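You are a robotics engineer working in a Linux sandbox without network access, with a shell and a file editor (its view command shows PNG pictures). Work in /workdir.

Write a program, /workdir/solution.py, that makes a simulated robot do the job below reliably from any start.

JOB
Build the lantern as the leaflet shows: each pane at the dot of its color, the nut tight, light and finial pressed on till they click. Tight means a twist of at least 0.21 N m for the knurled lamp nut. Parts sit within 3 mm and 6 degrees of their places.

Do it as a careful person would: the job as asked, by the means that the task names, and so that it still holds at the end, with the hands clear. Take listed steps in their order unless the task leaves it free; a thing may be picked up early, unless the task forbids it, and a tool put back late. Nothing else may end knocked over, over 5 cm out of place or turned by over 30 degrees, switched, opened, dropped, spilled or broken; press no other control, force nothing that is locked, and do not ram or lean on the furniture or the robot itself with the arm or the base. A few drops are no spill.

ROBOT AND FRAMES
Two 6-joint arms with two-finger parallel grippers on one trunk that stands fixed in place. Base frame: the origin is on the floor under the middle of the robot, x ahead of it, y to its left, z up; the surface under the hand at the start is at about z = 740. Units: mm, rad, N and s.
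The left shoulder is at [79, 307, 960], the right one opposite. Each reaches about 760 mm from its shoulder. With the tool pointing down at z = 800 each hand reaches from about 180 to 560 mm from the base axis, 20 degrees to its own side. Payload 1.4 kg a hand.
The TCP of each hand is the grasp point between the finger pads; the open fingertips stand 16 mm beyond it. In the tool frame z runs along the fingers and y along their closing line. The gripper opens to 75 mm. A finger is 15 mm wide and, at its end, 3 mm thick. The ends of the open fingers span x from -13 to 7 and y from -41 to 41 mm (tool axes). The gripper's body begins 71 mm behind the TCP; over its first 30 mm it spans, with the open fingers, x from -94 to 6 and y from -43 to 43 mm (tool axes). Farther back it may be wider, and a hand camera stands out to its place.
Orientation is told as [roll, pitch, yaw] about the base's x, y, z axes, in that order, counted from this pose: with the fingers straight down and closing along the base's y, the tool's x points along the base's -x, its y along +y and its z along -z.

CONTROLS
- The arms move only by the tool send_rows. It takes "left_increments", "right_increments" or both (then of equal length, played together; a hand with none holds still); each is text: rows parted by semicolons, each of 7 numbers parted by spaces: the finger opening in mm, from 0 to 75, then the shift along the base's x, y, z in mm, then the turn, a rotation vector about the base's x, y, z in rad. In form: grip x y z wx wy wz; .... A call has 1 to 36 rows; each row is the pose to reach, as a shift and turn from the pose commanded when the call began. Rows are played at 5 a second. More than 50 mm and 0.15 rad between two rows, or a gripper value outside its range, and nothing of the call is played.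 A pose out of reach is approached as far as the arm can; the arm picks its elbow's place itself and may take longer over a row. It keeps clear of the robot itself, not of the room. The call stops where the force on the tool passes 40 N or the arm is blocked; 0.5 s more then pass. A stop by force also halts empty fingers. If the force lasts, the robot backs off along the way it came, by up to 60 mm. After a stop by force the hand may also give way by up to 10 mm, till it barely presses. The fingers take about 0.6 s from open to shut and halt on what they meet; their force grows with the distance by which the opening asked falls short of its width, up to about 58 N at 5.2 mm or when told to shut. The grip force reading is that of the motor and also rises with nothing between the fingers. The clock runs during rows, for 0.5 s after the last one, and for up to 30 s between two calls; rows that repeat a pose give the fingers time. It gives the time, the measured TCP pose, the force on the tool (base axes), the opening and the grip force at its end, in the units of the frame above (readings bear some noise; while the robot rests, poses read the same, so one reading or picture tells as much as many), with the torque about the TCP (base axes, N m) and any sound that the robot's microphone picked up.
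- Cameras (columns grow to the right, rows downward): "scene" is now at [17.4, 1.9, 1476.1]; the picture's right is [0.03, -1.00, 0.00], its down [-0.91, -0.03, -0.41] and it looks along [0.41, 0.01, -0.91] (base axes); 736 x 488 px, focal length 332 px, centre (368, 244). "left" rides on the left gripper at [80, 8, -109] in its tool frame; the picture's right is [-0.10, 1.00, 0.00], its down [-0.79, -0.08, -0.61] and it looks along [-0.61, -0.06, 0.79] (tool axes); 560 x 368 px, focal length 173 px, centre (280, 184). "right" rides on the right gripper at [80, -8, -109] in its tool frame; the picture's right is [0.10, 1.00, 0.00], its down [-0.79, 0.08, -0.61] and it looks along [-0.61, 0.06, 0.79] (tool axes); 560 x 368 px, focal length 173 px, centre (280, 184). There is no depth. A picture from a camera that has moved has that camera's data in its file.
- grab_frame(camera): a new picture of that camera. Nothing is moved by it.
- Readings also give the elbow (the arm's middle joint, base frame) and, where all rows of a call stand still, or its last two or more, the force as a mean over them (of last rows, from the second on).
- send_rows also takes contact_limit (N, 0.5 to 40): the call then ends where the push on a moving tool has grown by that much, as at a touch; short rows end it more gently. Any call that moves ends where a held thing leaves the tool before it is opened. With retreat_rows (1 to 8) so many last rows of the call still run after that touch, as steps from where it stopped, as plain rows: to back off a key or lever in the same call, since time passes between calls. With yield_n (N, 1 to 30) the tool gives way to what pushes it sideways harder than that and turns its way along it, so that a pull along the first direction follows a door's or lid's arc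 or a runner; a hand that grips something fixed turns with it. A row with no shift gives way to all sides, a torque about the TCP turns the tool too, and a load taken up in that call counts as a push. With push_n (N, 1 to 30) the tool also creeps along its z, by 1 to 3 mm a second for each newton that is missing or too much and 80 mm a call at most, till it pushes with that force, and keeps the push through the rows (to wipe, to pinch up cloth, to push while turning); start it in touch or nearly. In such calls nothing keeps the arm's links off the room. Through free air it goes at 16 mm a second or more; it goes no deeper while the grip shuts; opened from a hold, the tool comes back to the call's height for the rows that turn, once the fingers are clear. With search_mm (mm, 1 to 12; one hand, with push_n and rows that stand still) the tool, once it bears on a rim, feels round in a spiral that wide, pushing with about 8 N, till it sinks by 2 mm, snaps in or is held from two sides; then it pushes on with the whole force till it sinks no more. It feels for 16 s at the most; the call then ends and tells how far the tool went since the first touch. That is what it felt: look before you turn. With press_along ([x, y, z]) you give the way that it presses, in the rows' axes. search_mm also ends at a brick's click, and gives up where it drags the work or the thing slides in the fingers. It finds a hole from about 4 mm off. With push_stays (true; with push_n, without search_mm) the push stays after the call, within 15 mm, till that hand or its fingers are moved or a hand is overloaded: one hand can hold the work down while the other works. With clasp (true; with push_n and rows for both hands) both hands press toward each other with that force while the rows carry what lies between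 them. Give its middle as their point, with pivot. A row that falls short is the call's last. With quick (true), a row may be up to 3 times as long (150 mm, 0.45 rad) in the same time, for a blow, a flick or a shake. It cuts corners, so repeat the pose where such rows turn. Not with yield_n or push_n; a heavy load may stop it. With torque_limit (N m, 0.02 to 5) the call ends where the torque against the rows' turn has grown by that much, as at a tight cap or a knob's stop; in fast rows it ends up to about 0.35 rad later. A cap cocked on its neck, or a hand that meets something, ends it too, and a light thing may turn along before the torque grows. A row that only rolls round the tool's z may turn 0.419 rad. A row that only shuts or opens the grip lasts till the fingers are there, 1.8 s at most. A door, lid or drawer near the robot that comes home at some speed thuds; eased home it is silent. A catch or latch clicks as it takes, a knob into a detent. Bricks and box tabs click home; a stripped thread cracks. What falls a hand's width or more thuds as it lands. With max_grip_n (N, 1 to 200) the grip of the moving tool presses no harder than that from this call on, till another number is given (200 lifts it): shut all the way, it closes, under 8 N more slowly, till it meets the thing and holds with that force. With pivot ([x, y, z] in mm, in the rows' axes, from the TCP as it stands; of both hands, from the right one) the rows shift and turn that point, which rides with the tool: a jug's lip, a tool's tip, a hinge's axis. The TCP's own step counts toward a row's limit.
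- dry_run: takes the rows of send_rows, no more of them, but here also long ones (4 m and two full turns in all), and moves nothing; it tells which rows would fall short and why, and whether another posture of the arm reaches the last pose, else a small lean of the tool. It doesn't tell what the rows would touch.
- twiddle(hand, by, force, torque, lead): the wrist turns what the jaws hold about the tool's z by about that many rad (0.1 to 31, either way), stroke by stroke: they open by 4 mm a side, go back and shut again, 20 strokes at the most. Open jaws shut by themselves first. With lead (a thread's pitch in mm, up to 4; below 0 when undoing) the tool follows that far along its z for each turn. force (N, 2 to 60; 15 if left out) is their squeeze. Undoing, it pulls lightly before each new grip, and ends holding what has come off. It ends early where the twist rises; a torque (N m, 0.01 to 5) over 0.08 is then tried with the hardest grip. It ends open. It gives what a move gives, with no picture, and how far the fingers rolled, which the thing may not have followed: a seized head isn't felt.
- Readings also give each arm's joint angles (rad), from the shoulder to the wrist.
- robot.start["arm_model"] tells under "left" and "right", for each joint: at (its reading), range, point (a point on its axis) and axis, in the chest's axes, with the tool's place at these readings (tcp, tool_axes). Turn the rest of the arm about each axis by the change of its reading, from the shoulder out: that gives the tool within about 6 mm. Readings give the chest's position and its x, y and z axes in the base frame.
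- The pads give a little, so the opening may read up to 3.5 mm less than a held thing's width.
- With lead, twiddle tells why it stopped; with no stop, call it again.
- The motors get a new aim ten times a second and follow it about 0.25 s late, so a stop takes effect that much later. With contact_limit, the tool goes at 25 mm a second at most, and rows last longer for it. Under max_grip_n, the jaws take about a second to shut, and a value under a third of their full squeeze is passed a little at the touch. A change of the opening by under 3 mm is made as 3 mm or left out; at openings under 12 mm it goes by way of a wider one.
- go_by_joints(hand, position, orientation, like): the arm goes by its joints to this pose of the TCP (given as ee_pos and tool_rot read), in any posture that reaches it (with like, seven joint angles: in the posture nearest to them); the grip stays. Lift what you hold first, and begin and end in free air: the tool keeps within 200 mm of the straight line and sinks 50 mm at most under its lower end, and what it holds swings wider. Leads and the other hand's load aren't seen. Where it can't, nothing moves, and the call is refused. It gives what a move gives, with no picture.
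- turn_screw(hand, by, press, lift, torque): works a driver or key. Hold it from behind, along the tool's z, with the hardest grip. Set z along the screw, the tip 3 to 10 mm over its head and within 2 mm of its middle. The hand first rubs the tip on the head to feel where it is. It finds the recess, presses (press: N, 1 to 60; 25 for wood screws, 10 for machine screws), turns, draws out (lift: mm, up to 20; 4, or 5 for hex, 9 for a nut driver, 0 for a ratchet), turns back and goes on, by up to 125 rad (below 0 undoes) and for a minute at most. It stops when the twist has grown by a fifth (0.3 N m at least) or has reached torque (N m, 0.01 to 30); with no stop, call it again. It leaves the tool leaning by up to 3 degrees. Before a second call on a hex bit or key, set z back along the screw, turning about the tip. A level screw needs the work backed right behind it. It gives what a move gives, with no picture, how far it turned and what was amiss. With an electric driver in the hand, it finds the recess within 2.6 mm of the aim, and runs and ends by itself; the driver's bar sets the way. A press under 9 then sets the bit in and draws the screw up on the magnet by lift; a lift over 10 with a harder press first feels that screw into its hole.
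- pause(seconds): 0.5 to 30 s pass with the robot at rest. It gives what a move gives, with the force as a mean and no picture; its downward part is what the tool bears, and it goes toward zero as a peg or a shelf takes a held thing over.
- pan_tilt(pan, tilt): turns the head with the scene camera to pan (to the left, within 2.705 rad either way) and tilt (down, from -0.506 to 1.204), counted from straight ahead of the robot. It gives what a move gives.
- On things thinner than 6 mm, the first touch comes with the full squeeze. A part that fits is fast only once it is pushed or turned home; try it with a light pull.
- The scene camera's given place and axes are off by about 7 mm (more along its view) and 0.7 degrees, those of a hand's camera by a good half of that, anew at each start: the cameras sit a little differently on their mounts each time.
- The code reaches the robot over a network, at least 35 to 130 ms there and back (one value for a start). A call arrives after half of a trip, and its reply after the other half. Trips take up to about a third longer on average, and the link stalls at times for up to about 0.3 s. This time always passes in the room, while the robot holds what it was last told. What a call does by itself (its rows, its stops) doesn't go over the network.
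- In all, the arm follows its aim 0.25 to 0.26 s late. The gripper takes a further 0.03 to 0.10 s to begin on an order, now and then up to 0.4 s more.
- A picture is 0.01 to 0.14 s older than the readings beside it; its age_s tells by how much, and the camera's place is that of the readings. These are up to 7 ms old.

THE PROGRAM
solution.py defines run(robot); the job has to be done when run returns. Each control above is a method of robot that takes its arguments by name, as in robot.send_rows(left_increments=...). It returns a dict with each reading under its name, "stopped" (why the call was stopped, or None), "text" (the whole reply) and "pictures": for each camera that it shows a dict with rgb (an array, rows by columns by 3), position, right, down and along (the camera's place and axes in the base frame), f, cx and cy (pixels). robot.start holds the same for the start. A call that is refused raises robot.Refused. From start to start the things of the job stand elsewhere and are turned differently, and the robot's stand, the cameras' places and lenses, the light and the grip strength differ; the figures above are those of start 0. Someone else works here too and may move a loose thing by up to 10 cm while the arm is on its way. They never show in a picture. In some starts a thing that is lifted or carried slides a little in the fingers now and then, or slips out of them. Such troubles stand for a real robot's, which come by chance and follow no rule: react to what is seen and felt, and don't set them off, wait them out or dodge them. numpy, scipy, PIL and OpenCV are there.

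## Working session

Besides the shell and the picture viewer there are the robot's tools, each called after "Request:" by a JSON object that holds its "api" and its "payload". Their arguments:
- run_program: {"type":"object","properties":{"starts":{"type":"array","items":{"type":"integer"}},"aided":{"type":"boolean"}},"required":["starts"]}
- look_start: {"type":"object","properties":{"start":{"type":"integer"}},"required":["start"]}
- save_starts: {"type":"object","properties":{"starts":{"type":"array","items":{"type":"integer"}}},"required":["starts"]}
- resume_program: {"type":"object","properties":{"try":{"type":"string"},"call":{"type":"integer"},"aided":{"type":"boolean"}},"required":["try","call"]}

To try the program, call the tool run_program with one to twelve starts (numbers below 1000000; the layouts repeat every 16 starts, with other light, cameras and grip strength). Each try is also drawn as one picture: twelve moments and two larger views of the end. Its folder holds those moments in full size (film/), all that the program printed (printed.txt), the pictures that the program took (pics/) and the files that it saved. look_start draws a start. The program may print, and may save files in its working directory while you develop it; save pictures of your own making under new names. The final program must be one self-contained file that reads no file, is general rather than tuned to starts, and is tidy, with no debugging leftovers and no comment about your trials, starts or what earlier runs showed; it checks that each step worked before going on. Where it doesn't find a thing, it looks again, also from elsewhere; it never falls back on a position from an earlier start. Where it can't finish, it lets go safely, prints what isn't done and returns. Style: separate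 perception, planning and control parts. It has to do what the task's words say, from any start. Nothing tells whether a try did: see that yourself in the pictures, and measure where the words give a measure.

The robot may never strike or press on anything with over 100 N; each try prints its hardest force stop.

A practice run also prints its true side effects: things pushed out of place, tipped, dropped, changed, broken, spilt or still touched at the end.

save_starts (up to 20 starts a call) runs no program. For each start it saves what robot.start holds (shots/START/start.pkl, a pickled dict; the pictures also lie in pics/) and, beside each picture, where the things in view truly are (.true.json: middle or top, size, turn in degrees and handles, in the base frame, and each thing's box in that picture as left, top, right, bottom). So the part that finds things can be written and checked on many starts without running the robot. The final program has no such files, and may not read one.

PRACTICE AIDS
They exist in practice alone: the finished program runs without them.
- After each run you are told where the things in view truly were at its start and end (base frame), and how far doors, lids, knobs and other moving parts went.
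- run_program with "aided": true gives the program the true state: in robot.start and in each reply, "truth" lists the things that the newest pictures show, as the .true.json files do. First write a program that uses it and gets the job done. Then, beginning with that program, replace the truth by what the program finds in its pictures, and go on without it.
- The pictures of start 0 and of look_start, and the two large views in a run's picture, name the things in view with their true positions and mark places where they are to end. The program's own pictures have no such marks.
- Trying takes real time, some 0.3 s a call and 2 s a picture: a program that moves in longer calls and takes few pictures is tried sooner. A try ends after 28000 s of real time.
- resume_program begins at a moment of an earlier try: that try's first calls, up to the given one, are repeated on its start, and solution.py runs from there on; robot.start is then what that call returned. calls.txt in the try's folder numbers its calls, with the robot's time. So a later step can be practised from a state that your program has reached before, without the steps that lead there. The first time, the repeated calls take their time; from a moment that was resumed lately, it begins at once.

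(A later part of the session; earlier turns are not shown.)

```bash
cd /workdir; cat dev/p7_control.py dev/p9_job.py
```

```text
# =============================================================================
# Control, part 1: the link to the robot, and the arms.
# =============================================================================

class Trouble(Exception):
    """A step did not go as planned."""


class Link:
    """Passes calls to the robot and keeps its latest readings."""

    MOST_ROWS = 36

    def __init__(self, robot):
        self.robot, self.readings = robot, robot.start
        self.clicks = 0

    def call(self, control, **arguments):
        try:
            self.readings = getattr(self.robot, control)(**arguments)
        except self.robot.Refused as refusal:
            raise Trouble(f"{control} was refused: {refusal}") from refusal
        self.clicks += any(line.startswith("heard") and ("snap" in line or "click" in line)
                           for line in self.readings["text"].splitlines())
        return self.readings

    def picture(self, camera):
        return View(self.robot.grab_frame(camera=camera)["pictures"][camera])

    def play(self, tracks, **options):
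        """Play each arm's rows of grip and joint angles, as steps from its present pose; tells whether a limit ended it."""
        count, widest = max(map(len, tracks.values())), 0.149 * (3 if options.get("quick") else 1)
        tracks = {arm: track[np.minimum(np.arange(count), len(track) - 1)] for arm, track in tracks.items()}
        poses = {arm: np.concatenate([[arm.read_pose], arm.model.linkage.chain(track[:, 1:])[0]])
                 for arm, track in tracks.items()}
        done = 0
        while done < count:
            steps = {arm: increments(poses[arm][done:done + self.MOST_ROWS + 1], widest) for arm in tracks}
            taken, texts = min(map(len, steps.values())), {}
            for arm, track in tracks.items():
                rows = np.c_[track[done:done + taken, 0], steps[arm][:taken]]
                texts[arm.name + "_increments"] = ";".join(" ".join(f"{value:.4f}" for value in row) for row in rows)
                arm.grip = rows[-1, 0]
            reply = self.call("send_rows", **texts, **options)
            done += taken
            for arm in tracks:
                if arm.load and not arm.holds:
                    raise Trouble(f"the {arm.load.kind} has left the {arm.name} hand")
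            if reply["stopped"] and ("torque_limit" in options or "search_mm" in options):
                return True
            if reply["stopped"] or "out of reach" in reply["text"]:
                raise Trouble(f"an arm was held up: {reply['stopped'] or 'out of reach'}")
        return False


def increments(poses, widest):
    """Steps from the first pose to the others, for as long as their turns differ by less than widest."""
    steps = [np.zeros(6)]
    for pose in poses[1:]:
        step = difference(pose, poses[0])
        if length(step[3:] - steps[-1][3:]) > math.pi:
            step[3:] -= 2 * math.pi * unit(step[3:])
        if len(steps) > 1 and length(step[3:] - steps[-1][3:]) > widest:
            break
        steps.append(step)
    return np.array(steps[1:])


class Arm:
    """One arm. Poses are true ones as far as they are known; joint angles are as the motors read them."""

    LEAD = np.array([10, 14, 14, 26, 16, 16]) * 1e-3
    STIFFNESS = np.array([400.0, 500.0, 400.0, 65.0, 50.0, 50.0])
    DRAG = 3.0
    CREEP = 3.2

    def __init__(self, link, name):
        self.link, self.name, self.side = link, name, SIDES[name]
        self.model = Calibration(self.side, link.readings["chest position"])
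        self.grip = min(self.gap, Hand.OPEN)
        self.load, self.in_tool, self.width = None, None, 0.0
        self.drift = np.eye(4)
        self.told_mount = inverse(self.read_pose) @ View(link.readings["pictures"][name]).told

    def reading(self, key):
        return self.link.readings[f"{self.name}_{key}"]

    @property
    def read_pose(self):
        return frame(self.reading("ee_pos"), Rotation.from_euler("xyz", self.reading("tool_rot")).as_matrix() @ TOOL_DOWN)

    @property
    def angles(self):
        return self.model.linkage.joints(self.read_pose)[0]

    @property
    def pose(self):
        return self.model.tool(self.angles)

    @property
    def gap(self):
        return float(self.reading("finger_gap"))

    @property
    def holds(self):
        return self.gap > self.width - min(6.0, 0.7 * self.width)

    @property
    def carried(self):
        return (self.load.shape, self.in_tool) if self.load else None

    @property
    def load_pose(self):
        """The held part's pose, put right by the drift that the latest pictures showed."""
        return self.drift @ self.pose @ self.in_tool

    @property
    def upward_force(self):
        return float(self.link.readings.get(self.name + "_mean force", self.reading("wrist_force"))[2])

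    def picture(self):
        view = self.link.picture(self.name)
        view.angles = self.model.linkage.joints(view.told @ inverse(self.told_mount))[0]
        view.tool = self.model.tool(view.angles)
        view.pose = view.tool @ self.model.mount()
        view.blockers = [(Hand.shape(self.side, round(self.gap)), inverse(self.model.mount()), 1.5)]
        return view

    def track(self, rows, grip=None):
        return np.c_[np.full(len(rows), np.clip(self.grip if grip is None else grip, 0, Hand.OPEN)), rows]

    def send(self, rows, grip=None, **options):
        return self.link.play({self: self.track(rows, grip)}, **options)

    def still(self, count):
        return np.tile(self.angles, (count, 1))

    def paced(self, path, speed):
        """Rows that follow a finely sampled path of joint angles at speed (mm/s), easing in and out."""
        poses = self.model.linkage.chain(path)[0]
        steps = np.array([difference(b, a) for a, b in zip(poses, poses[1:])])
        turns = np.maximum(np.linalg.norm(steps[:, 3:], axis=1), np.abs(np.diff(path, axis=0)).max(axis=1))
        progress = np.r_[0, np.cumsum(np.maximum(np.linalg.norm(steps[:, :3], axis=1) * 5 / speed, turns / 0.135) + 1e-9)]
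        pace = np.ones(math.ceil(progress[-1]))
        if len(pace) > 2:
            pace = np.r_[0.4, pace[1:], 0.6, 0.25]
        marks = np.cumsum(pace) / pace.sum() * progress[-1]
        return np.column_stack([np.interp(marks, progress, joint) for joint in path.T])

    def rows(self, legs, speed, land=False):
        """Rows along the legs. To land is to end from above, each joint always from the same side,
        so that its friction repeats and the next step can make up for it."""
        there = legs[-1][-1]
        way, ending = np.zeros(6), [0.0]
        if land:
            way = self.model.joints(shifted(self.model.tool(there), UP * 8))[0] - there
            way, ending = np.copysign(np.maximum(np.abs(way), self.LEAD), way + 1e-3), [1, 1, 0.6, 0.25, 0, 0, 0]
        legs = legs[:-1] + [legs[-1] + np.linspace(0, 1, len(legs[-1]))[:, None] * way]
        return np.vstack([self.paced(leg, speed) for leg in legs] + [there + np.outer(ending, way)])

    def line_to(self, target):
        path, margin = self.model.joints(straight_line(self.pose, target))
        if margin[1:].min() < min(0.0, margin[0]):
            raise Trouble(f"the {self.name} arm cannot go straight there")
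        return [path]

    def rise(self, height, grip=None, speed=90.0, **options):
        """Go straight up, as far as the arm reaches; first set the grip, if one is given."""
        path, margin = self.model.joints(column(self.pose, height, 5))
        path = np.vstack([path[:1], path[:np.argmin(np.r_[margin, -1] > min(0.02, margin[0] - 0.005))]])
        self.send(np.vstack([self.still(2 * (grip is not None)), self.rows([path], speed)]), grip, **options)

    def come_down(self, target, speed=100.0):
        self.send(self.rows(self.line_to(target), speed, land=True))

    def settle(self, target, point, tolerance, tries=6):
        """Come down again and again till a point of the tool is that near its place, seen from above."""
        for attempt in range(tries):
            self.come_down(nudged(self.pose, difference(target, self.pose) * (1.0 if attempt < 2 else 0.6)))
            miss = apply(self.pose, point) - apply(target, point)
            note('   settle', miss)
            if length(miss[:2]) < tolerance * (1 + attempt / tries) and abs(miss[2]) < 1.5:
                break

    def _downward(self):
        """The change of the joints for each mm that the tool goes down."""
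        here, below = self.model.joints(np.array([self.pose, shifted(self.pose, -UP * 10)]))[0]
        return (below - here) / 10

    def pushing(self, force):
        """Options with which the tool creeps truly downward till it pushes with that force."""
        way = self.model.linkage.chain(self.angles + self._downward())[0][:3, 3] - self.read_pose[:3, 3]
        return {"push_n": force, "press_along": unit(way).round(4).tolist()}

    def sink(self, depth, force=3.0):
        """Go down by about depth, or till something is in the way."""
        bottom = self.pose[2, 3] - depth
        while (left := self.pose[2, 3] - bottom) > 2:
            before, count = self.pose[2, 3], int(np.clip(left / self.CREEP, 1, 16))
            self.send(self.still(count), **self.pushing(force))
            if before - self.pose[2, 3] < 0.6 * count * self.CREEP:
                break

    def press(self, depth, force, step=2.0):
        """Press straight down in small steps till it clicks, or up to that depth or force; tells whether it clicked.

        The wrist is softer than the other joints, so a mere step down would also push sideways.
        The aim is therefore skewed in step with the force.
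        """
        bottom, met, clicks = self.pose[2, 3] - depth, 0.0, self.link.clicks
        for _ in range(45):
            tool, axes, points = self.model.linkage.chain(self.angles)
            levers = np.cross(axes, tool[:3, 3] - points)[:, 2]
            give, down = -levers * 1e-3 / self.STIFFNESS, self._downward()
            grown = max(self.upward_force - self.DRAG, 0.0) - met
            met += grown
            note('   press', self.pose[2, 3] - bottom, brief(self))
            if self.pose[2, 3] <= bottom or met >= force or self.link.clicks > clicks:
                break
            self.send(np.tile(self.angles + down * step + (give + down * (levers @ give)) * grown, (3, 1)))
        return self.link.clicks > clicks


# =============================================================================
# The job.
# =============================================================================

class Job:
    """Builds the lantern step by step, and gets over what goes wrong on the way."""

    PATIENCE = 6

    def __init__(self, robot):
        self.link = Link(robot)
        self.world = World([Arm(self.link, name) for name in SIDES])
        self.mover = Mover(self.link, self.world)
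        self.scout = Scout(self.link, self.world, self.mover)
        self.fitter = Fitter(self.link, self.world, self.mover)
        self.steps, self.nut_tight = [], False
        self.move = NO_MOVE

    def prepare(self):
        self.steps = leaflet_steps(self.scout.survey())
        self.world.places += [place for places in self.steps for place in places]

    def build(self):
        for places in self.steps:
            self.persist(lambda: self.fill(places))
            if places[0].kind == "nut":
                self.persist(lambda: self.tighten(places))
            print(f"done: {places[0].kind}")

    def persist(self, work):
        """Do a piece of work; after a trouble, draw back and go on from how things then stand."""
        for attempt in range(self.PATIENCE):
            try:
                if attempt:
                    self.draw_back()
                return work()
            except Trouble as trouble:
                note('TROUBLE', trouble)
                checkpoint(self, 'trouble')
                print(f"trouble: {trouble}")
        raise Trouble("too many troubles at one step")

    def draw_back(self):
        """Lift the working hand clear, find what got lost, and put down what is still held."""
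        world, arm = self.world, self.move.arm
        if arm:
            if arm.load and not arm.holds:
                arm.load.pose, arm.load.sure, arm.load = arm.load_pose, False, None
            clear = self.move.place.pose[2, 3] + self.move.place.entry + 25 - arm.load_pose[2, 3] if arm.load else 0.0
            arm.rise(max(HOVER, min(clear, 200.0)), None if arm.load else min(arm.gap + 16, Hand.OPEN))
        for thing in world.standing():
            if not thing.sure and thing.kind != "finial":
                self.scout.look_again(thing)
        if arm and arm.load:
            self.put_aside(arm)

    def put_aside(self, arm):
        """Set the held part in a rack or on the table, to take it anew."""
        world, thing = self.world, arm.load
        racks = [place for place in world.places
                 if place.kind == thing.kind and place.carrier.kind in RACKS and world.is_free(place)]
        for place in racks + table_places(world, thing, arm.pose[:3, 3]):
            tool = Reach(world, arm, thing, place.pose, place.entry + 25, [self.move.grip]).best(0)[1]
            if tool is not None:
                self.move = self.move._replace(place=place, spin=inverse(place.pose) @ tool @ inverse(self.move.grip.pose))
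                return self.fitter.put(self.move)
        raise Trouble(f"there is no room to put the {thing.kind} down")

    def fill(self, places):
        world = self.world
        for _ in range(4 * len(places)):
            wanted = [place for place in places if not world.is_filled(place)]
            if not wanted:
                return
            things = [thing for thing in world.of_kind(places[0].kind)
                      if not (thing.place in places and world.is_filled(thing.place))]
            astray = [thing for thing in things if thing.place in places]
            if self.move.aim in wanted and self.move.thing.place is self.move.place is not self.move.aim:
                things, wanted = [self.move.thing], [self.move.aim]
            elif astray:
                things = astray[:1]
            wanted = [place for place in wanted if any(thing.dot == place.dot and (thing.place is place or world.is_free(place))
                                                       for thing in things)]
            for thing in things:
                if not thing.sure:
                    self.scout.look_again(thing)
            spare = [place for place in world.places if place.kind == places[0].kind and world.is_free(place)]
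            move = plan_move(world, things, wanted, spare) if wanted else NO_MOVE
            if move is NO_MOVE:
                raise Trouble(f"no hand can bring a {places[0].kind} to its place")
            note('MOVE', move.thing.kind, move.arm.name, move.cost, 'tilt', lean_of(move.grip.pose @ frame(turn=(math.pi, 0, 0))) / DEG,
                 'from', move.thing.pose[:3, 3], 'to', move.place.pose[:3, 3], 'stage' * (move.place is not move.aim), 'clock', self.link.readings.get('clock'))
            checkpoint(self)
            self.move = move
            self.fitter.pick(move)
            self.fitter.put(move)
        raise Trouble(f"the {places[0].kind} does not get to its place")

    def tighten(self, places):
        self.fill(places)
        checkpoint(self)
        screwer = Screwer(self.world, self.mover, self.world.of_kind("nut")[0])
        self.move = NO_MOVE._replace(arm=screwer.arm)
        screwer.screw_home()
        self.nut_tight = True

    def finish(self):
        """Let go of whatever is held, take the hands away, and say what is not done."""
        for ending in (self.let_go, self.mover.rest):
            try:
                ending()
            except Trouble as trouble:
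                print(f"trouble: {trouble}")
        undone = [place.kind for places in self.steps for place in places if not self.world.is_filled(place)]
        undone += ["tightening the nut"] * (not self.nut_tight) if self.steps else ["everything"]
        print("not done: " + ", ".join(undone) if undone else "the lantern is built")

    def let_go(self):
        for arm in self.world.arms:
            if arm.load:
                arm.sink(arm.load_pose[2, 3] - TABLE)
                arm.load = None
                arm.rise(2 * HOVER, arm.gap + 16)


def run(robot):
    job = Job(robot)
    try:
        job.prepare()
        job.build()
    except Trouble as trouble:
        print(f"stopped: {trouble}")
    job.finish()
```

```bash
cd /workdir; cat dev/p8_skills.py
```

```text
# =============================================================================
# Control, part 2: moving both arms, and looking about.
# =============================================================================

class Mover:
    """Takes the arms from one free pose to another."""

    SPEED = 235.0

    def __init__(self, link, world):
        self.link, self.world = link, world

    def try_go(self, goals, grips=None, landing=None):
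        """Move one or both arms to their goals, at the same time where they can; tells whether there was a way."""
        grips = {arm: (grips or {}).get(arm, arm.grip) for arm in goals}
        gaps = {arm: arm.gap if arm.load else grips[arm] for arm in goals}
        routes = plan_routes(self.world, goals, gaps)
        if routes is None:
            return False
        rows = {arm: np.vstack([arm.still(2 * (arm.gap > gaps[arm] + 16)), arm.rows(legs, self.SPEED, arm is landing)])
                for arm, legs in routes.items()}
        if len(rows) == 2:
            second = list(rows)[1]
            delay = least_delay(*(arm_balls(arm, rows[arm], gaps[arm], arm.carried) for arm in rows))
            rows[second] = np.vstack([second.still(delay), rows[second]])
        note('  go', [(arm.name, len(routes[arm]), len(rows[arm])) for arm in rows])
        for arm in rows:
            arm.drift = np.eye(4)
        self.link.play({arm: arm.track(rows[arm], grips[arm]) for arm in rows})
        return True

    def go(self, arm, tool, grip=None, work=None, spots=()):
        """Move an arm; tells whether the other one has gone to one of the spots meanwhile.

        work are the poses that the arm will need next: it lands, and the other arm makes room for them.
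        """
        other, landing = self.world.other(arm), None if work is None else arm
        grips = {} if grip is None else {arm: grip}
        for spot in itertools.islice(spots, 3):
            if self.try_go({arm: tool} if np.allclose(spot, other.pose) else {other: spot, arm: tool}, grips, landing):
                return True
        needs = arm_balls(arm, arm.model.joints(np.array([tool] if work is None else work))[0], Hand.OPEN, arm.carried)
        in_the_way = distances_between(needs, arm_balls(other, other.angles, other.gap, other.carried)).min() < 20
        if (in_the_way or not self.try_go({arm: tool}, grips, landing)) \
                and not self.try_go({other: rest_pose(other), arm: tool}, grips, landing):
            self.rest()
            if not self.try_go({arm: tool}, grips, landing):
                raise Trouble(f"there is no free way for the {arm.name} arm")
        return False

    def rest(self):
        """Take both arms out of the head camera's way."""
        away = [arm for arm in self.world.arms if length((arm.pose - rest_pose(arm))[:3, 3]) > 30]
        if away and not self.try_go({arm: rest_pose(arm) for arm in away}):
            raise Trouble("there is no free way to the rest poses")


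class Scout:
    """Finds out where things are."""

    FOUND = {"pane rack": 0.2}
    SHOWS = 0.35

    def __init__(self, link, world, mover):
        self.link, self.world, self.mover = link, world, mover
        self.head_error = np.eye(4)
        self.views = []

    def survey(self):
        """Find the kit, and calibrate both arms on its base."""
        world = self.world
        for arm in world.arms:
            fit = fit_mount(View(self.link.readings["pictures"][arm.name]), arm.side, arm.gap)
            arm.model.set_mount(fit.values, fit.covariance)
            note('mount', arm.name, fit.quality(), fit.values[:3])
        world.things.append(Thing("unseen", np.eye(4)))
        self.mover.rest()
        world.things.pop()
        groups = {kind: as_delivered(kind) for kind in LOOKS if kind not in ("post", "pane")}
        world.places += [thing.place for group in groups.values() for thing in group[1:]]
        base = groups["base"][0]
        self.find_base(base)
        world.things.append(Thing("leaflet", find_leaflet(self.views[0])))
        missing = [group for group in list(groups.values())[1:] if not self.identify(self.views[0], group, 1)]
        close = [view for arm in world.arms for view in self.calibrate(arm, base)]
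        for group in missing:
            self.look_for(group, rests=1)
        self.match_panes(base, close[::3])
        return base

    def overview(self, pan=0.0):
        self.mover.rest()
        self.link.call("pan_tilt", pan=pan, tilt=1.15)
        view = self.link.picture("scene")
        view.pose = self.head_error @ view.pose
        return view

    def find_base(self, base):
        """Find the base with the head camera, and by its size put that camera's height right."""
        for pan in (0.0, 0.5, -0.5):
            view = self.overview(pan)
            if self.identify(view, [base], 1):
                motion, _ = locate([view], [base], [], 2.0, spread=(4, 4, 15, 0.01, 0.01, 0.03))
                self.head_error = frame(-UP * ((motion @ base.pose)[2, 3] - base.pose[2, 3]))
                view.pose, base.pose = self.head_error @ view.pose, levelled(motion, base.pose) @ base.pose
                return self.keep(view)
        raise Trouble("the base is nowhere to be seen")

    def keep(self, view):
        self.views.append(view)
        seen = shows(view, SPOTS, self.world.standing())
        self.world.bare[seen] |= view.sample(view.colours.bare.astype(np.float32), view.project(SPOTS[seen])) > 0.5

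    def calibrate(self, arm, base):
        """Look at the base in several postures, to learn where the arm truly is; gives the views."""
        views = []
        for _ in range(3):
            for tools in calibration_spots(arm, base):
                if len(tools) and self.world.room(arm, arm.model.joints(tools[0])[0], Hand.OPEN, others=World.NOBODY) > 20:
                    self.mover.go(arm, tools[0])
                    view = arm.picture()
                    seen, quality = sight(view, base, self.world.standing(), (9 if len(views) < 2 else 4) * DEG)
                    miss = length((view.pose @ seen - base.pose)[:3, 3])
                    note('cal', arm.name, quality, difference(view.pose @ seen, base.pose))
                    if quality > 0.45 and miss < (70 if len(views) < 2 else 25):
                        arm.model.learn(view.angles, seen, base.pose)
                        view.pose = base.pose @ inverse(seen)
                        views.append(view)
            if len(views) >= 7:
                return views
            self.look_again(base)
        raise Trouble(f"the {arm.name} camera does not see the base well enough")

    def match_panes(self, base, views):
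        """Note for each pane the dot of its colour."""
        world = self.world
        panes, dots = world.of_kind("pane"), dot_hues(views, base, world.standing())
        group, views = world.group(panes[0]), []
        for attempt in range(4):
            view = self.look_at(panes[2 + attempt].middle + UP * 50) if attempt else self.views[0]
            if view and set_right(view, group, world.standing())[1] > 0.25:
                views.append(view)
                order, lead = match_hues(pane_hues(views, panes, world.standing()), dots)
                note('hues', pane_hues(views, panes, world.standing()) / DEG, dots / DEG, order, lead)
                if lead > 0.2:
                    break
        if not views:
            raise Trouble("the colours of the panes cannot be seen")
        for pane, dot in zip(panes, order):
            pane.dot = dot

    def look_at(self, point):
        """A close picture of a point by the nearer free hand, or None."""
        for arm in sorted(self.world.arms, key=lambda arm: length(point - arm.model.linkage.root)):
            for tool in itertools.islice(look_spots(self.world, arm, point), 0 if arm.load else 3):
                if self.mover.try_go({arm: tool}) or self.mover.try_go({self.world.other(arm): rest_pose(self.world.other(arm)), arm: tool}):
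                    return arm.picture()
        return None

    def identify(self, view, group, rests=None):
        """Search one view for a group of things on the table, and note where it is; tells whether it was found."""
        world, thing = self.world, group[0]
        finds = search(view, group, world.standing(group), LOOKS[thing.kind][1][:rests])
        note('search', thing.kind, [round(find.score, 2) for find in finds[:4]], finds[0].pose[:3, 3] if finds else '')
        if not finds or finds[0].score < self.FOUND.get(thing.kind, 0.3):
            return False
        move_all(group, finds[0].pose @ inverse(thing.pose))
        world.things += [member for member in group if member not in world.things]
        thing.place, thing.seated = None, False
        thing.sure = thing.kind not in ("finial", "post") or view.focal < 250
        return True

    def find_in_place(self, view, thing):
        """Check whether a part that got lost has dropped into a place near by."""
        world = self.world
        for place in world.places:
            if place.kind == thing.kind and world.is_free(place) and length((place.pose - thing.pose)[:2, 3]) < 30:
                landmarks, others = world.group(place.carrier), world.standing([thing])
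                if set_right(view, landmarks, others)[1] > self.SHOWS:
                    pose, quality = fit_seated([view], Thing(thing.kind, place.pose), others, place.entry + 2)
                    note('in place?', quality, (pose - place.pose)[:3, 3])
                    if quality > 0.45:
                        thing.pose, thing.place, thing.sure = pose, place, True
                        thing.seated = pose[2, 3] - place.pose[2, 3] < 2
                        return True
        return False

    def look_again(self, thing):
        """Find a part or a fixture that is not where it was believed to be."""
        thing.place, self.views = None, []
        self.look_for(self.world.group(thing), thing.middle)

    def look_for(self, group, near=None, rests=None):
        """Search the table for a group of things, first where it is likeliest."""
        world, thing = self.world, group[0]
        chance = np.ones(len(SPOTS)) if near is None else 0.003 + np.exp(-((SPOTS - near)[:, :2] ** 2).sum(axis=1) / 90 ** 2)
        chance *= world.clearance(SPOTS + UP * 5, group) > 5
        neighbours, taken = cdist(SPOTS, SPOTS) < 110, len(self.views)
        for index in range(taken + 14):
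            if index >= taken:
                point = SPOTS[np.argmax((neighbours @ chance) * (chance > 0.1 * chance.max()) + chance)]
                from_head = near is not None and index == (0 if thing.shape.radius > 70 else 2)
                view = self.overview() if from_head else self.look_at(point)
                chance[np.linalg.norm(SPOTS - point, axis=1) < 50] *= 1.0 if from_head else 0.1
                if view is None:
                    continue
                self.keep(view)
            view = self.views[min(index, len(self.views) - 1)]
            if near is not None and self.find_in_place(view, thing) or self.identify(view, group, rests):
                if thing.sure or near is None:
                    return
                chance = 0.003 + np.exp(-((SPOTS - thing.middle)[:, :2] ** 2).sum(axis=1) / 40 ** 2)
                continue
            things, points = world.standing(group), SPOTS + UP * 5
            from_afar = np.linalg.norm(points - view.pose[:3, 3], axis=1) > 330
            chance *= np.where(patches(view, thing.kind, things, points), np.where(from_afar, 30.0, 0.3),
                               np.where(shows(view, points, things), 0.02, 1.0))
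        raise Trouble(f"the {thing.kind} is nowhere to be seen")


# =============================================================================
# Control, part 3: fitting parts. While one hand works, the other one's camera watches from the side.
# =============================================================================

class Fitter:
    """Picks parts and sets them in their places."""

    SHOWS = 0.3
    PRESS = 26.0

    def __init__(self, link, world, mover):
        self.link, self.world, self.mover = link, world, mover
        self.watched = False

    @staticmethod
    def lose(thing):
        thing.sure = False
        raise Trouble(f"the {thing.kind} is not where it was")

    def aim(self, arm, thing, radius):
        """Look at a thing from the hand above it, and put its pose and the arm's drift right."""
        view, things, group = arm.picture(), self.world.standing(), self.world.group(thing)
        view.pose = arm.drift @ view.pose
        round_one = len(group) == 1 and lean_of(thing.pose) < 0.3 and HANDLING[thing.kind].turns > 6
        turn = 0.0 if round_one else min(0.4 * radius / group[0].shape.radius, 0.25)
        dump('aim', self.world, arm, [view], thing=thing, radius=radius)
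        motion, fit = locate([view], group, things, radius, turn, (3, 3, 2, 0.004, 0.004, 0.08))
        note('aim', thing.kind, fit.quality(), fit.counts, difference(motion @ thing.pose, thing.pose))
        if fit.quality() < self.SHOWS:
            self.lose(group[0])
        level = levelled(motion, group[0].pose)
        move_all(group, level)
        arm.drift, view.pose = level @ inverse(motion) @ arm.drift, level @ inverse(motion) @ view.pose
        if len(group) > 1:
            motion, fit = locate([view], [thing], things, 2.0, spread=(1, 1, 0.5, 0.015, 0.015, 0.03))
            note('  own', fit.quality(), fit.counts, difference(motion @ thing.pose, thing.pose))
            if fit.quality() < 0.7 * self.SHOWS:
                self.lose(thing)
            thing.pose = motion @ thing.pose

    def pick(self, move):
        arm, thing, grip = move.arm, move.thing, move.grip
        lift = lift_for(thing)
        self.mover.go(arm, shifted(move.tool, UP * HOVER), opening(grip), column(move.tool, lift, 50))
        grasp = inverse(thing.pose) @ move.tool
        for radius, height in ((14.0, 9.0), (4.0, 0.0)):
            self.aim(arm, thing, radius)
            arm.come_down(shifted(inverse(arm.drift) @ thing.pose @ grasp, UP * height))
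        miss = apply(inverse(arm.drift @ arm.pose) @ thing.pose @ grasp, Hand.PINCH) - Hand.PINCH
        arm.send(arm.still(2), 0, max_grip_n=HANDLING[thing.kind].squeeze)
        note('shut', miss, brief(arm))
        if not max(1.2, grip.width - 5) < arm.gap < grip.width + 3:
            arm.rise(HOVER, opening(grip))
            self.lose(thing)
        arm.load, arm.width, arm.in_tool = thing, arm.gap, shifted(inverse(grip.pose), miss * (1, 0, 1))
        thing.place, thing.seated = None, False
        arm.rise(lift)

    def put(self, move):
        """Carry the held part to its place, set it in and let go."""
        arm, thing, place, other = move.arm, move.thing, move.place, self.world.other(move.arm)
        tool = place.pose @ move.spin @ inverse(arm.in_tool)
        spots = watch_spots(self.world, arm, tool, place) if place.carrier else ()
        self.watched = self.mover.go(arm, shifted(tool, UP * (place.entry + 15)), None, column(tool, place.entry + 25, 50), spots)
        if place.carrier:
            self.watched = self.watched or any(self.mover.try_go({other: spot}) for spot in itertools.islice(spots, 6))
            clicked = self.insert(move)
        else:
            arm.sink(25)
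        arm.load = None
        thing.pose = place.pose @ move.spin
        thing.place, thing.sure = (place, True) if place.carrier else (None, False)
        arm.rise(HOVER, arm.gap + 16)
        if place.carrier:
            self.check_seat(arm, thing, clicked)

    def pictures(self, arm):
        views = [arm.picture()]
        if self.watched:
            views.append(self.world.other(arm).picture())
            views[1].blockers.append((Hand.shape(arm.side, round(arm.gap)), inverse(views[1].pose) @ views[0].tool, 2.0))
        return views

    def measure(self, move, slide=2.5):
        """See how the held part stands to its fixture, and put both and the arm's drift right."""
        arm, landmarks, views = move.arm, self.world.group(move.place.carrier), self.pictures(move.arm)
        dump('measure', self.world, arm, views, landmarks=landmarks, slide=slide)
        for slide in (slide, 14.0):
            seen = fit_load(views, move.thing.kind, arm.in_tool, arm.model.mount(), landmarks, self.world.standing(), slide)
            note('  measure', seen.part, seen.marks, 'slid', difference(seen.slid @ landmarks[0].pose, landmarks[0].pose)[[0, 1, 5]],
                 'dG', difference(seen.in_tool, arm.in_tool), 'drift', difference(seen.tool, views[0].tool)[:3])
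            if seen.marks < 0.8 * self.SHOWS:
                self.lose(landmarks[0])
            if seen.part > self.SHOWS:
                move_all(landmarks, levelled(seen.slid, landmarks[0].pose))
                arm.in_tool, arm.drift = seen.in_tool, seen.tool @ inverse(views[0].tool)
                return
        raise Trouble(f"the {move.thing.kind} has shifted in the hand")

    @staticmethod
    def offset(move):
        """How far the held part's tip is from where it is to end."""
        return apply(move.arm.load_pose, move.place.tip) - apply(move.place.pose, move.place.tip)

    def align(self, move, height, tries=4):
        """Bring the held part to that height above its place, till its tip is seen to be over it."""
        arm, tolerance = move.arm, HANDLING[move.thing.kind].tolerance
        for attempt in range(tries):
            goal = shifted(move.place.pose @ move.spin, UP * height)
            arm.settle(inverse(arm.drift) @ goal @ inverse(arm.in_tool), apply(arm.in_tool, move.place.tip), 0.8 * tolerance)
            self.measure(move)
            miss = self.offset(move) - UP * height
            note('align', miss, difference(arm.load_pose, goal)[3:] / DEG)
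            if length(miss[:2]) < tolerance * (1 + attempt / tries) and abs(miss[2]) < 2:
                break

    def insert(self, move):
        """Lower the held part into its place, and press it home if it is one that clicks; tells whether it did."""
        arm, place, snap = move.arm, move.place, HANDLING[move.thing.kind].snap
        enough = min(place.gates[-1] - 3, snap + 8)
        gate = place.entry
        self.measure(move, 6.0)
        for attempt in range(5):
            self.align(move, gate + 3.5)
            for feel in (False, True):
                if feel:
                    arm.send(arm.still(3), search_mm=3, **arm.pushing(5))
                    note('felt', self.offset(move), brief(arm))
                arm.sink(self.offset(move)[2] + (-snap if snap else 2))
                note('sank', self.offset(move), brief(arm))
                if self.offset(move)[2] > enough:
                    self.measure(move)
                height = self.offset(move)[2]
                if height <= enough:
                    return snap > 0 and arm.press(height + 5, self.PRESS)
                gate = min((gate for gate in place.gates if gate > height - 3), default=place.entry)
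                note('blocked', self.offset(move), gate)
                if height < gate - 3 or (move.thing.kind == "roof" and gate == place.gates[-1]):
                    break
            arm.rise(gate + 8 - height, speed=50)
        raise Trouble(f"the {move.thing.kind} does not go in")

    def check_seat(self, arm, thing, clicked):
        """See whether a part that was let go sits in its place."""
        things, landmarks = self.world.standing(), self.world.group(thing)
        landmarks.remove(thing)
        views = self.pictures(arm)
        dump('seat', self.world, arm, views, thing=thing, landmarks=landmarks)
        views = [view for view in views if set_right(view, landmarks, things)[1] > 0.8 * self.SHOWS]
        if not views:
            self.lose(landmarks[0])
        pose, quality = fit_seated(views, thing, things)
        note('seat', thing.kind, clicked, len(views), quality, difference(pose, thing.pose))
        thing.seated = clicked or (quality > 0.7 * self.SHOWS and pose[2, 3] - thing.pose[2, 3] < 2)
        if not thing.seated:
            thing.pose = pose
            if quality <= 0.7 * self.SHOWS:
                self.lose(thing)
            raise Trouble(f"the {thing.kind} is not home")


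class Screwer:
    """Turns the nut down its thread stroke by stroke, and tightens it. Headings are those of the tool about the rod."""

    GAP = 48.0
    SNUG, TIGHT = 0.15, 0.3

    def __init__(self, world, mover, nut):
        self.world, self.mover, self.nut = world, mover, nut
        self.strokes = plan_strokes(world, nut)
        if self.strokes is None:
            raise Trouble("no hand can turn the nut")
        self.arm, self.start, self.heading = self.strokes.arm, self.strokes.high - 0.2, self.strokes.door
        self.bias = np.zeros(3)
        note('strokes', self.arm.name, np.array(self.strokes[2:]) / DEG)

    def tool_at(self, angle, lift=0.0):
        return inverse(self.arm.drift) @ upright(self.nut.pose[:3, 3] + UP * lift, angle) @ self.strokes.grip

    def arc(self, first, last, step, lift=0.0):
        count = max(1, math.ceil(abs(last - first) / step))
        return np.array([self.tool_at(angle, lift) for angle in np.linspace(first, last, count + 1)[1:]])

    def swing(self, tools, bias=0.0):
        """Open the fingers and go quickly round the rod."""
        tools[:, :3, 3] += np.linspace(0, 2, len(tools)).clip(0, 1)[:, None] * bias
        rows = self.arm.model.joints(tools)[0]
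        self.arm.send(np.vstack([self.arm.still(1), rows, rows[-1]]), self.GAP, quick=True)

    def look(self):
        """Put the arm's drift and the nut's height right."""
        arm, nut, things = self.arm, self.nut, self.world.standing()
        view, landmarks = arm.picture(), self.world.group(nut)
        view.pose = arm.drift @ view.pose
        dump('screw', self.world, arm, [view], landmarks=landmarks)
        motion, quality = set_right(view, landmarks, things)
        if quality < Fitter.SHOWS:
            Fitter.lose(landmarks[0])
        arm.drift = motion @ arm.drift
        nut.pose = shifted(nut.pose, UP * 0.5 * (fit_seated([view], nut, things, 1.1)[0] - nut.pose)[2, 3])
        note('  look', quality, 'nut', nut.pose[2, 3] - BASE_TOP, 'drift', difference(arm.drift @ arm.pose, arm.pose))

    def wind_up(self):
        """Go a little past the start of the stroke and come forward to it, till the nut is seen between the pads."""
        high = self.strokes.high
        for attempt in range(4):
            learning = attempt == 0 and self.heading < self.start - 2
            self.swing(np.concatenate([self.arc(self.heading, high, 0.36, 3.0), [self.tool_at(high, 3.0)],
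                                       self.arc(high, self.start, 0.07)]), self.bias * learning)
            self.heading = self.start
            self.look()
            miss = apply(self.tool_at(self.start), Hand.PINCH) - apply(self.arm.pose, Hand.PINCH)
            note('  swung', miss)
            self.bias += 0.8 * miss * learning
            if length(miss[:2]) < 2 and abs(miss[2]) < 1.3:
                break

    def stroke(self, snug):
        """Grip the nut and turn it, pressing a little; tells whether the twist ended it."""
        arm, tool = self.arm, self.arm.pose
        before = arm.reading("ft_torque")
        rows = arm.model.joints(self.arc(self.start, self.strokes.low, 0.06 if snug else 0.14))[0][:32]
        stopped = arm.send(np.vstack([arm.still(1), rows]), 0, max_grip_n=58, **arm.pushing(8 if snug else 3),
                           torque_limit=self.TIGHT if snug else self.SNUG)
        self.heading += wrap(difference(arm.pose, tool)[5] + 2) - 2
        note('stroke', snug, stopped, (self.start - self.heading) / DEG, before, brief(arm))
        if arm.gap < HANDLING["nut"].width - 5:
            Fitter.lose(self.nut)
        return stopped

    def screw_home(self):
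        arm, nut, door = self.arm, self.nut, self.strokes.door
        arm.drift = np.eye(4)
        sweep = self.arc(self.strokes.low - 0.1, self.strokes.high, 0.4)
        self.mover.go(arm, self.tool_at(door, HOVER), self.GAP, np.concatenate([sweep, [self.tool_at(door, HOVER)]]))
        self.look()
        arm.come_down(self.tool_at(door, 3.0))
        seat, snug, tight, run = BASE_TOP + NUT_SEAT, False, False, 0.0
        while not tight and run < THREAD_START - NUT_SEAT + 4 * PITCH:
            self.wind_up()
            stopped = self.stroke(snug)
            advance = PITCH * (self.start - self.heading) / (2 * math.pi)
            run += max(advance, 0.2)
            nut.pose[2, 3] = max(seat, nut.pose[2, 3] - advance)
            tight = snug and stopped and nut.pose[2, 3] < seat + 1.5
            snug = stopped or (snug and nut.pose[2, 3] < seat + 0.5)
        self.swing(self.arc(self.heading, door, 0.36, 3.0))
        arm.rise(HOVER)
        if not tight:
            raise Trouble("the nut does not come tight")
```

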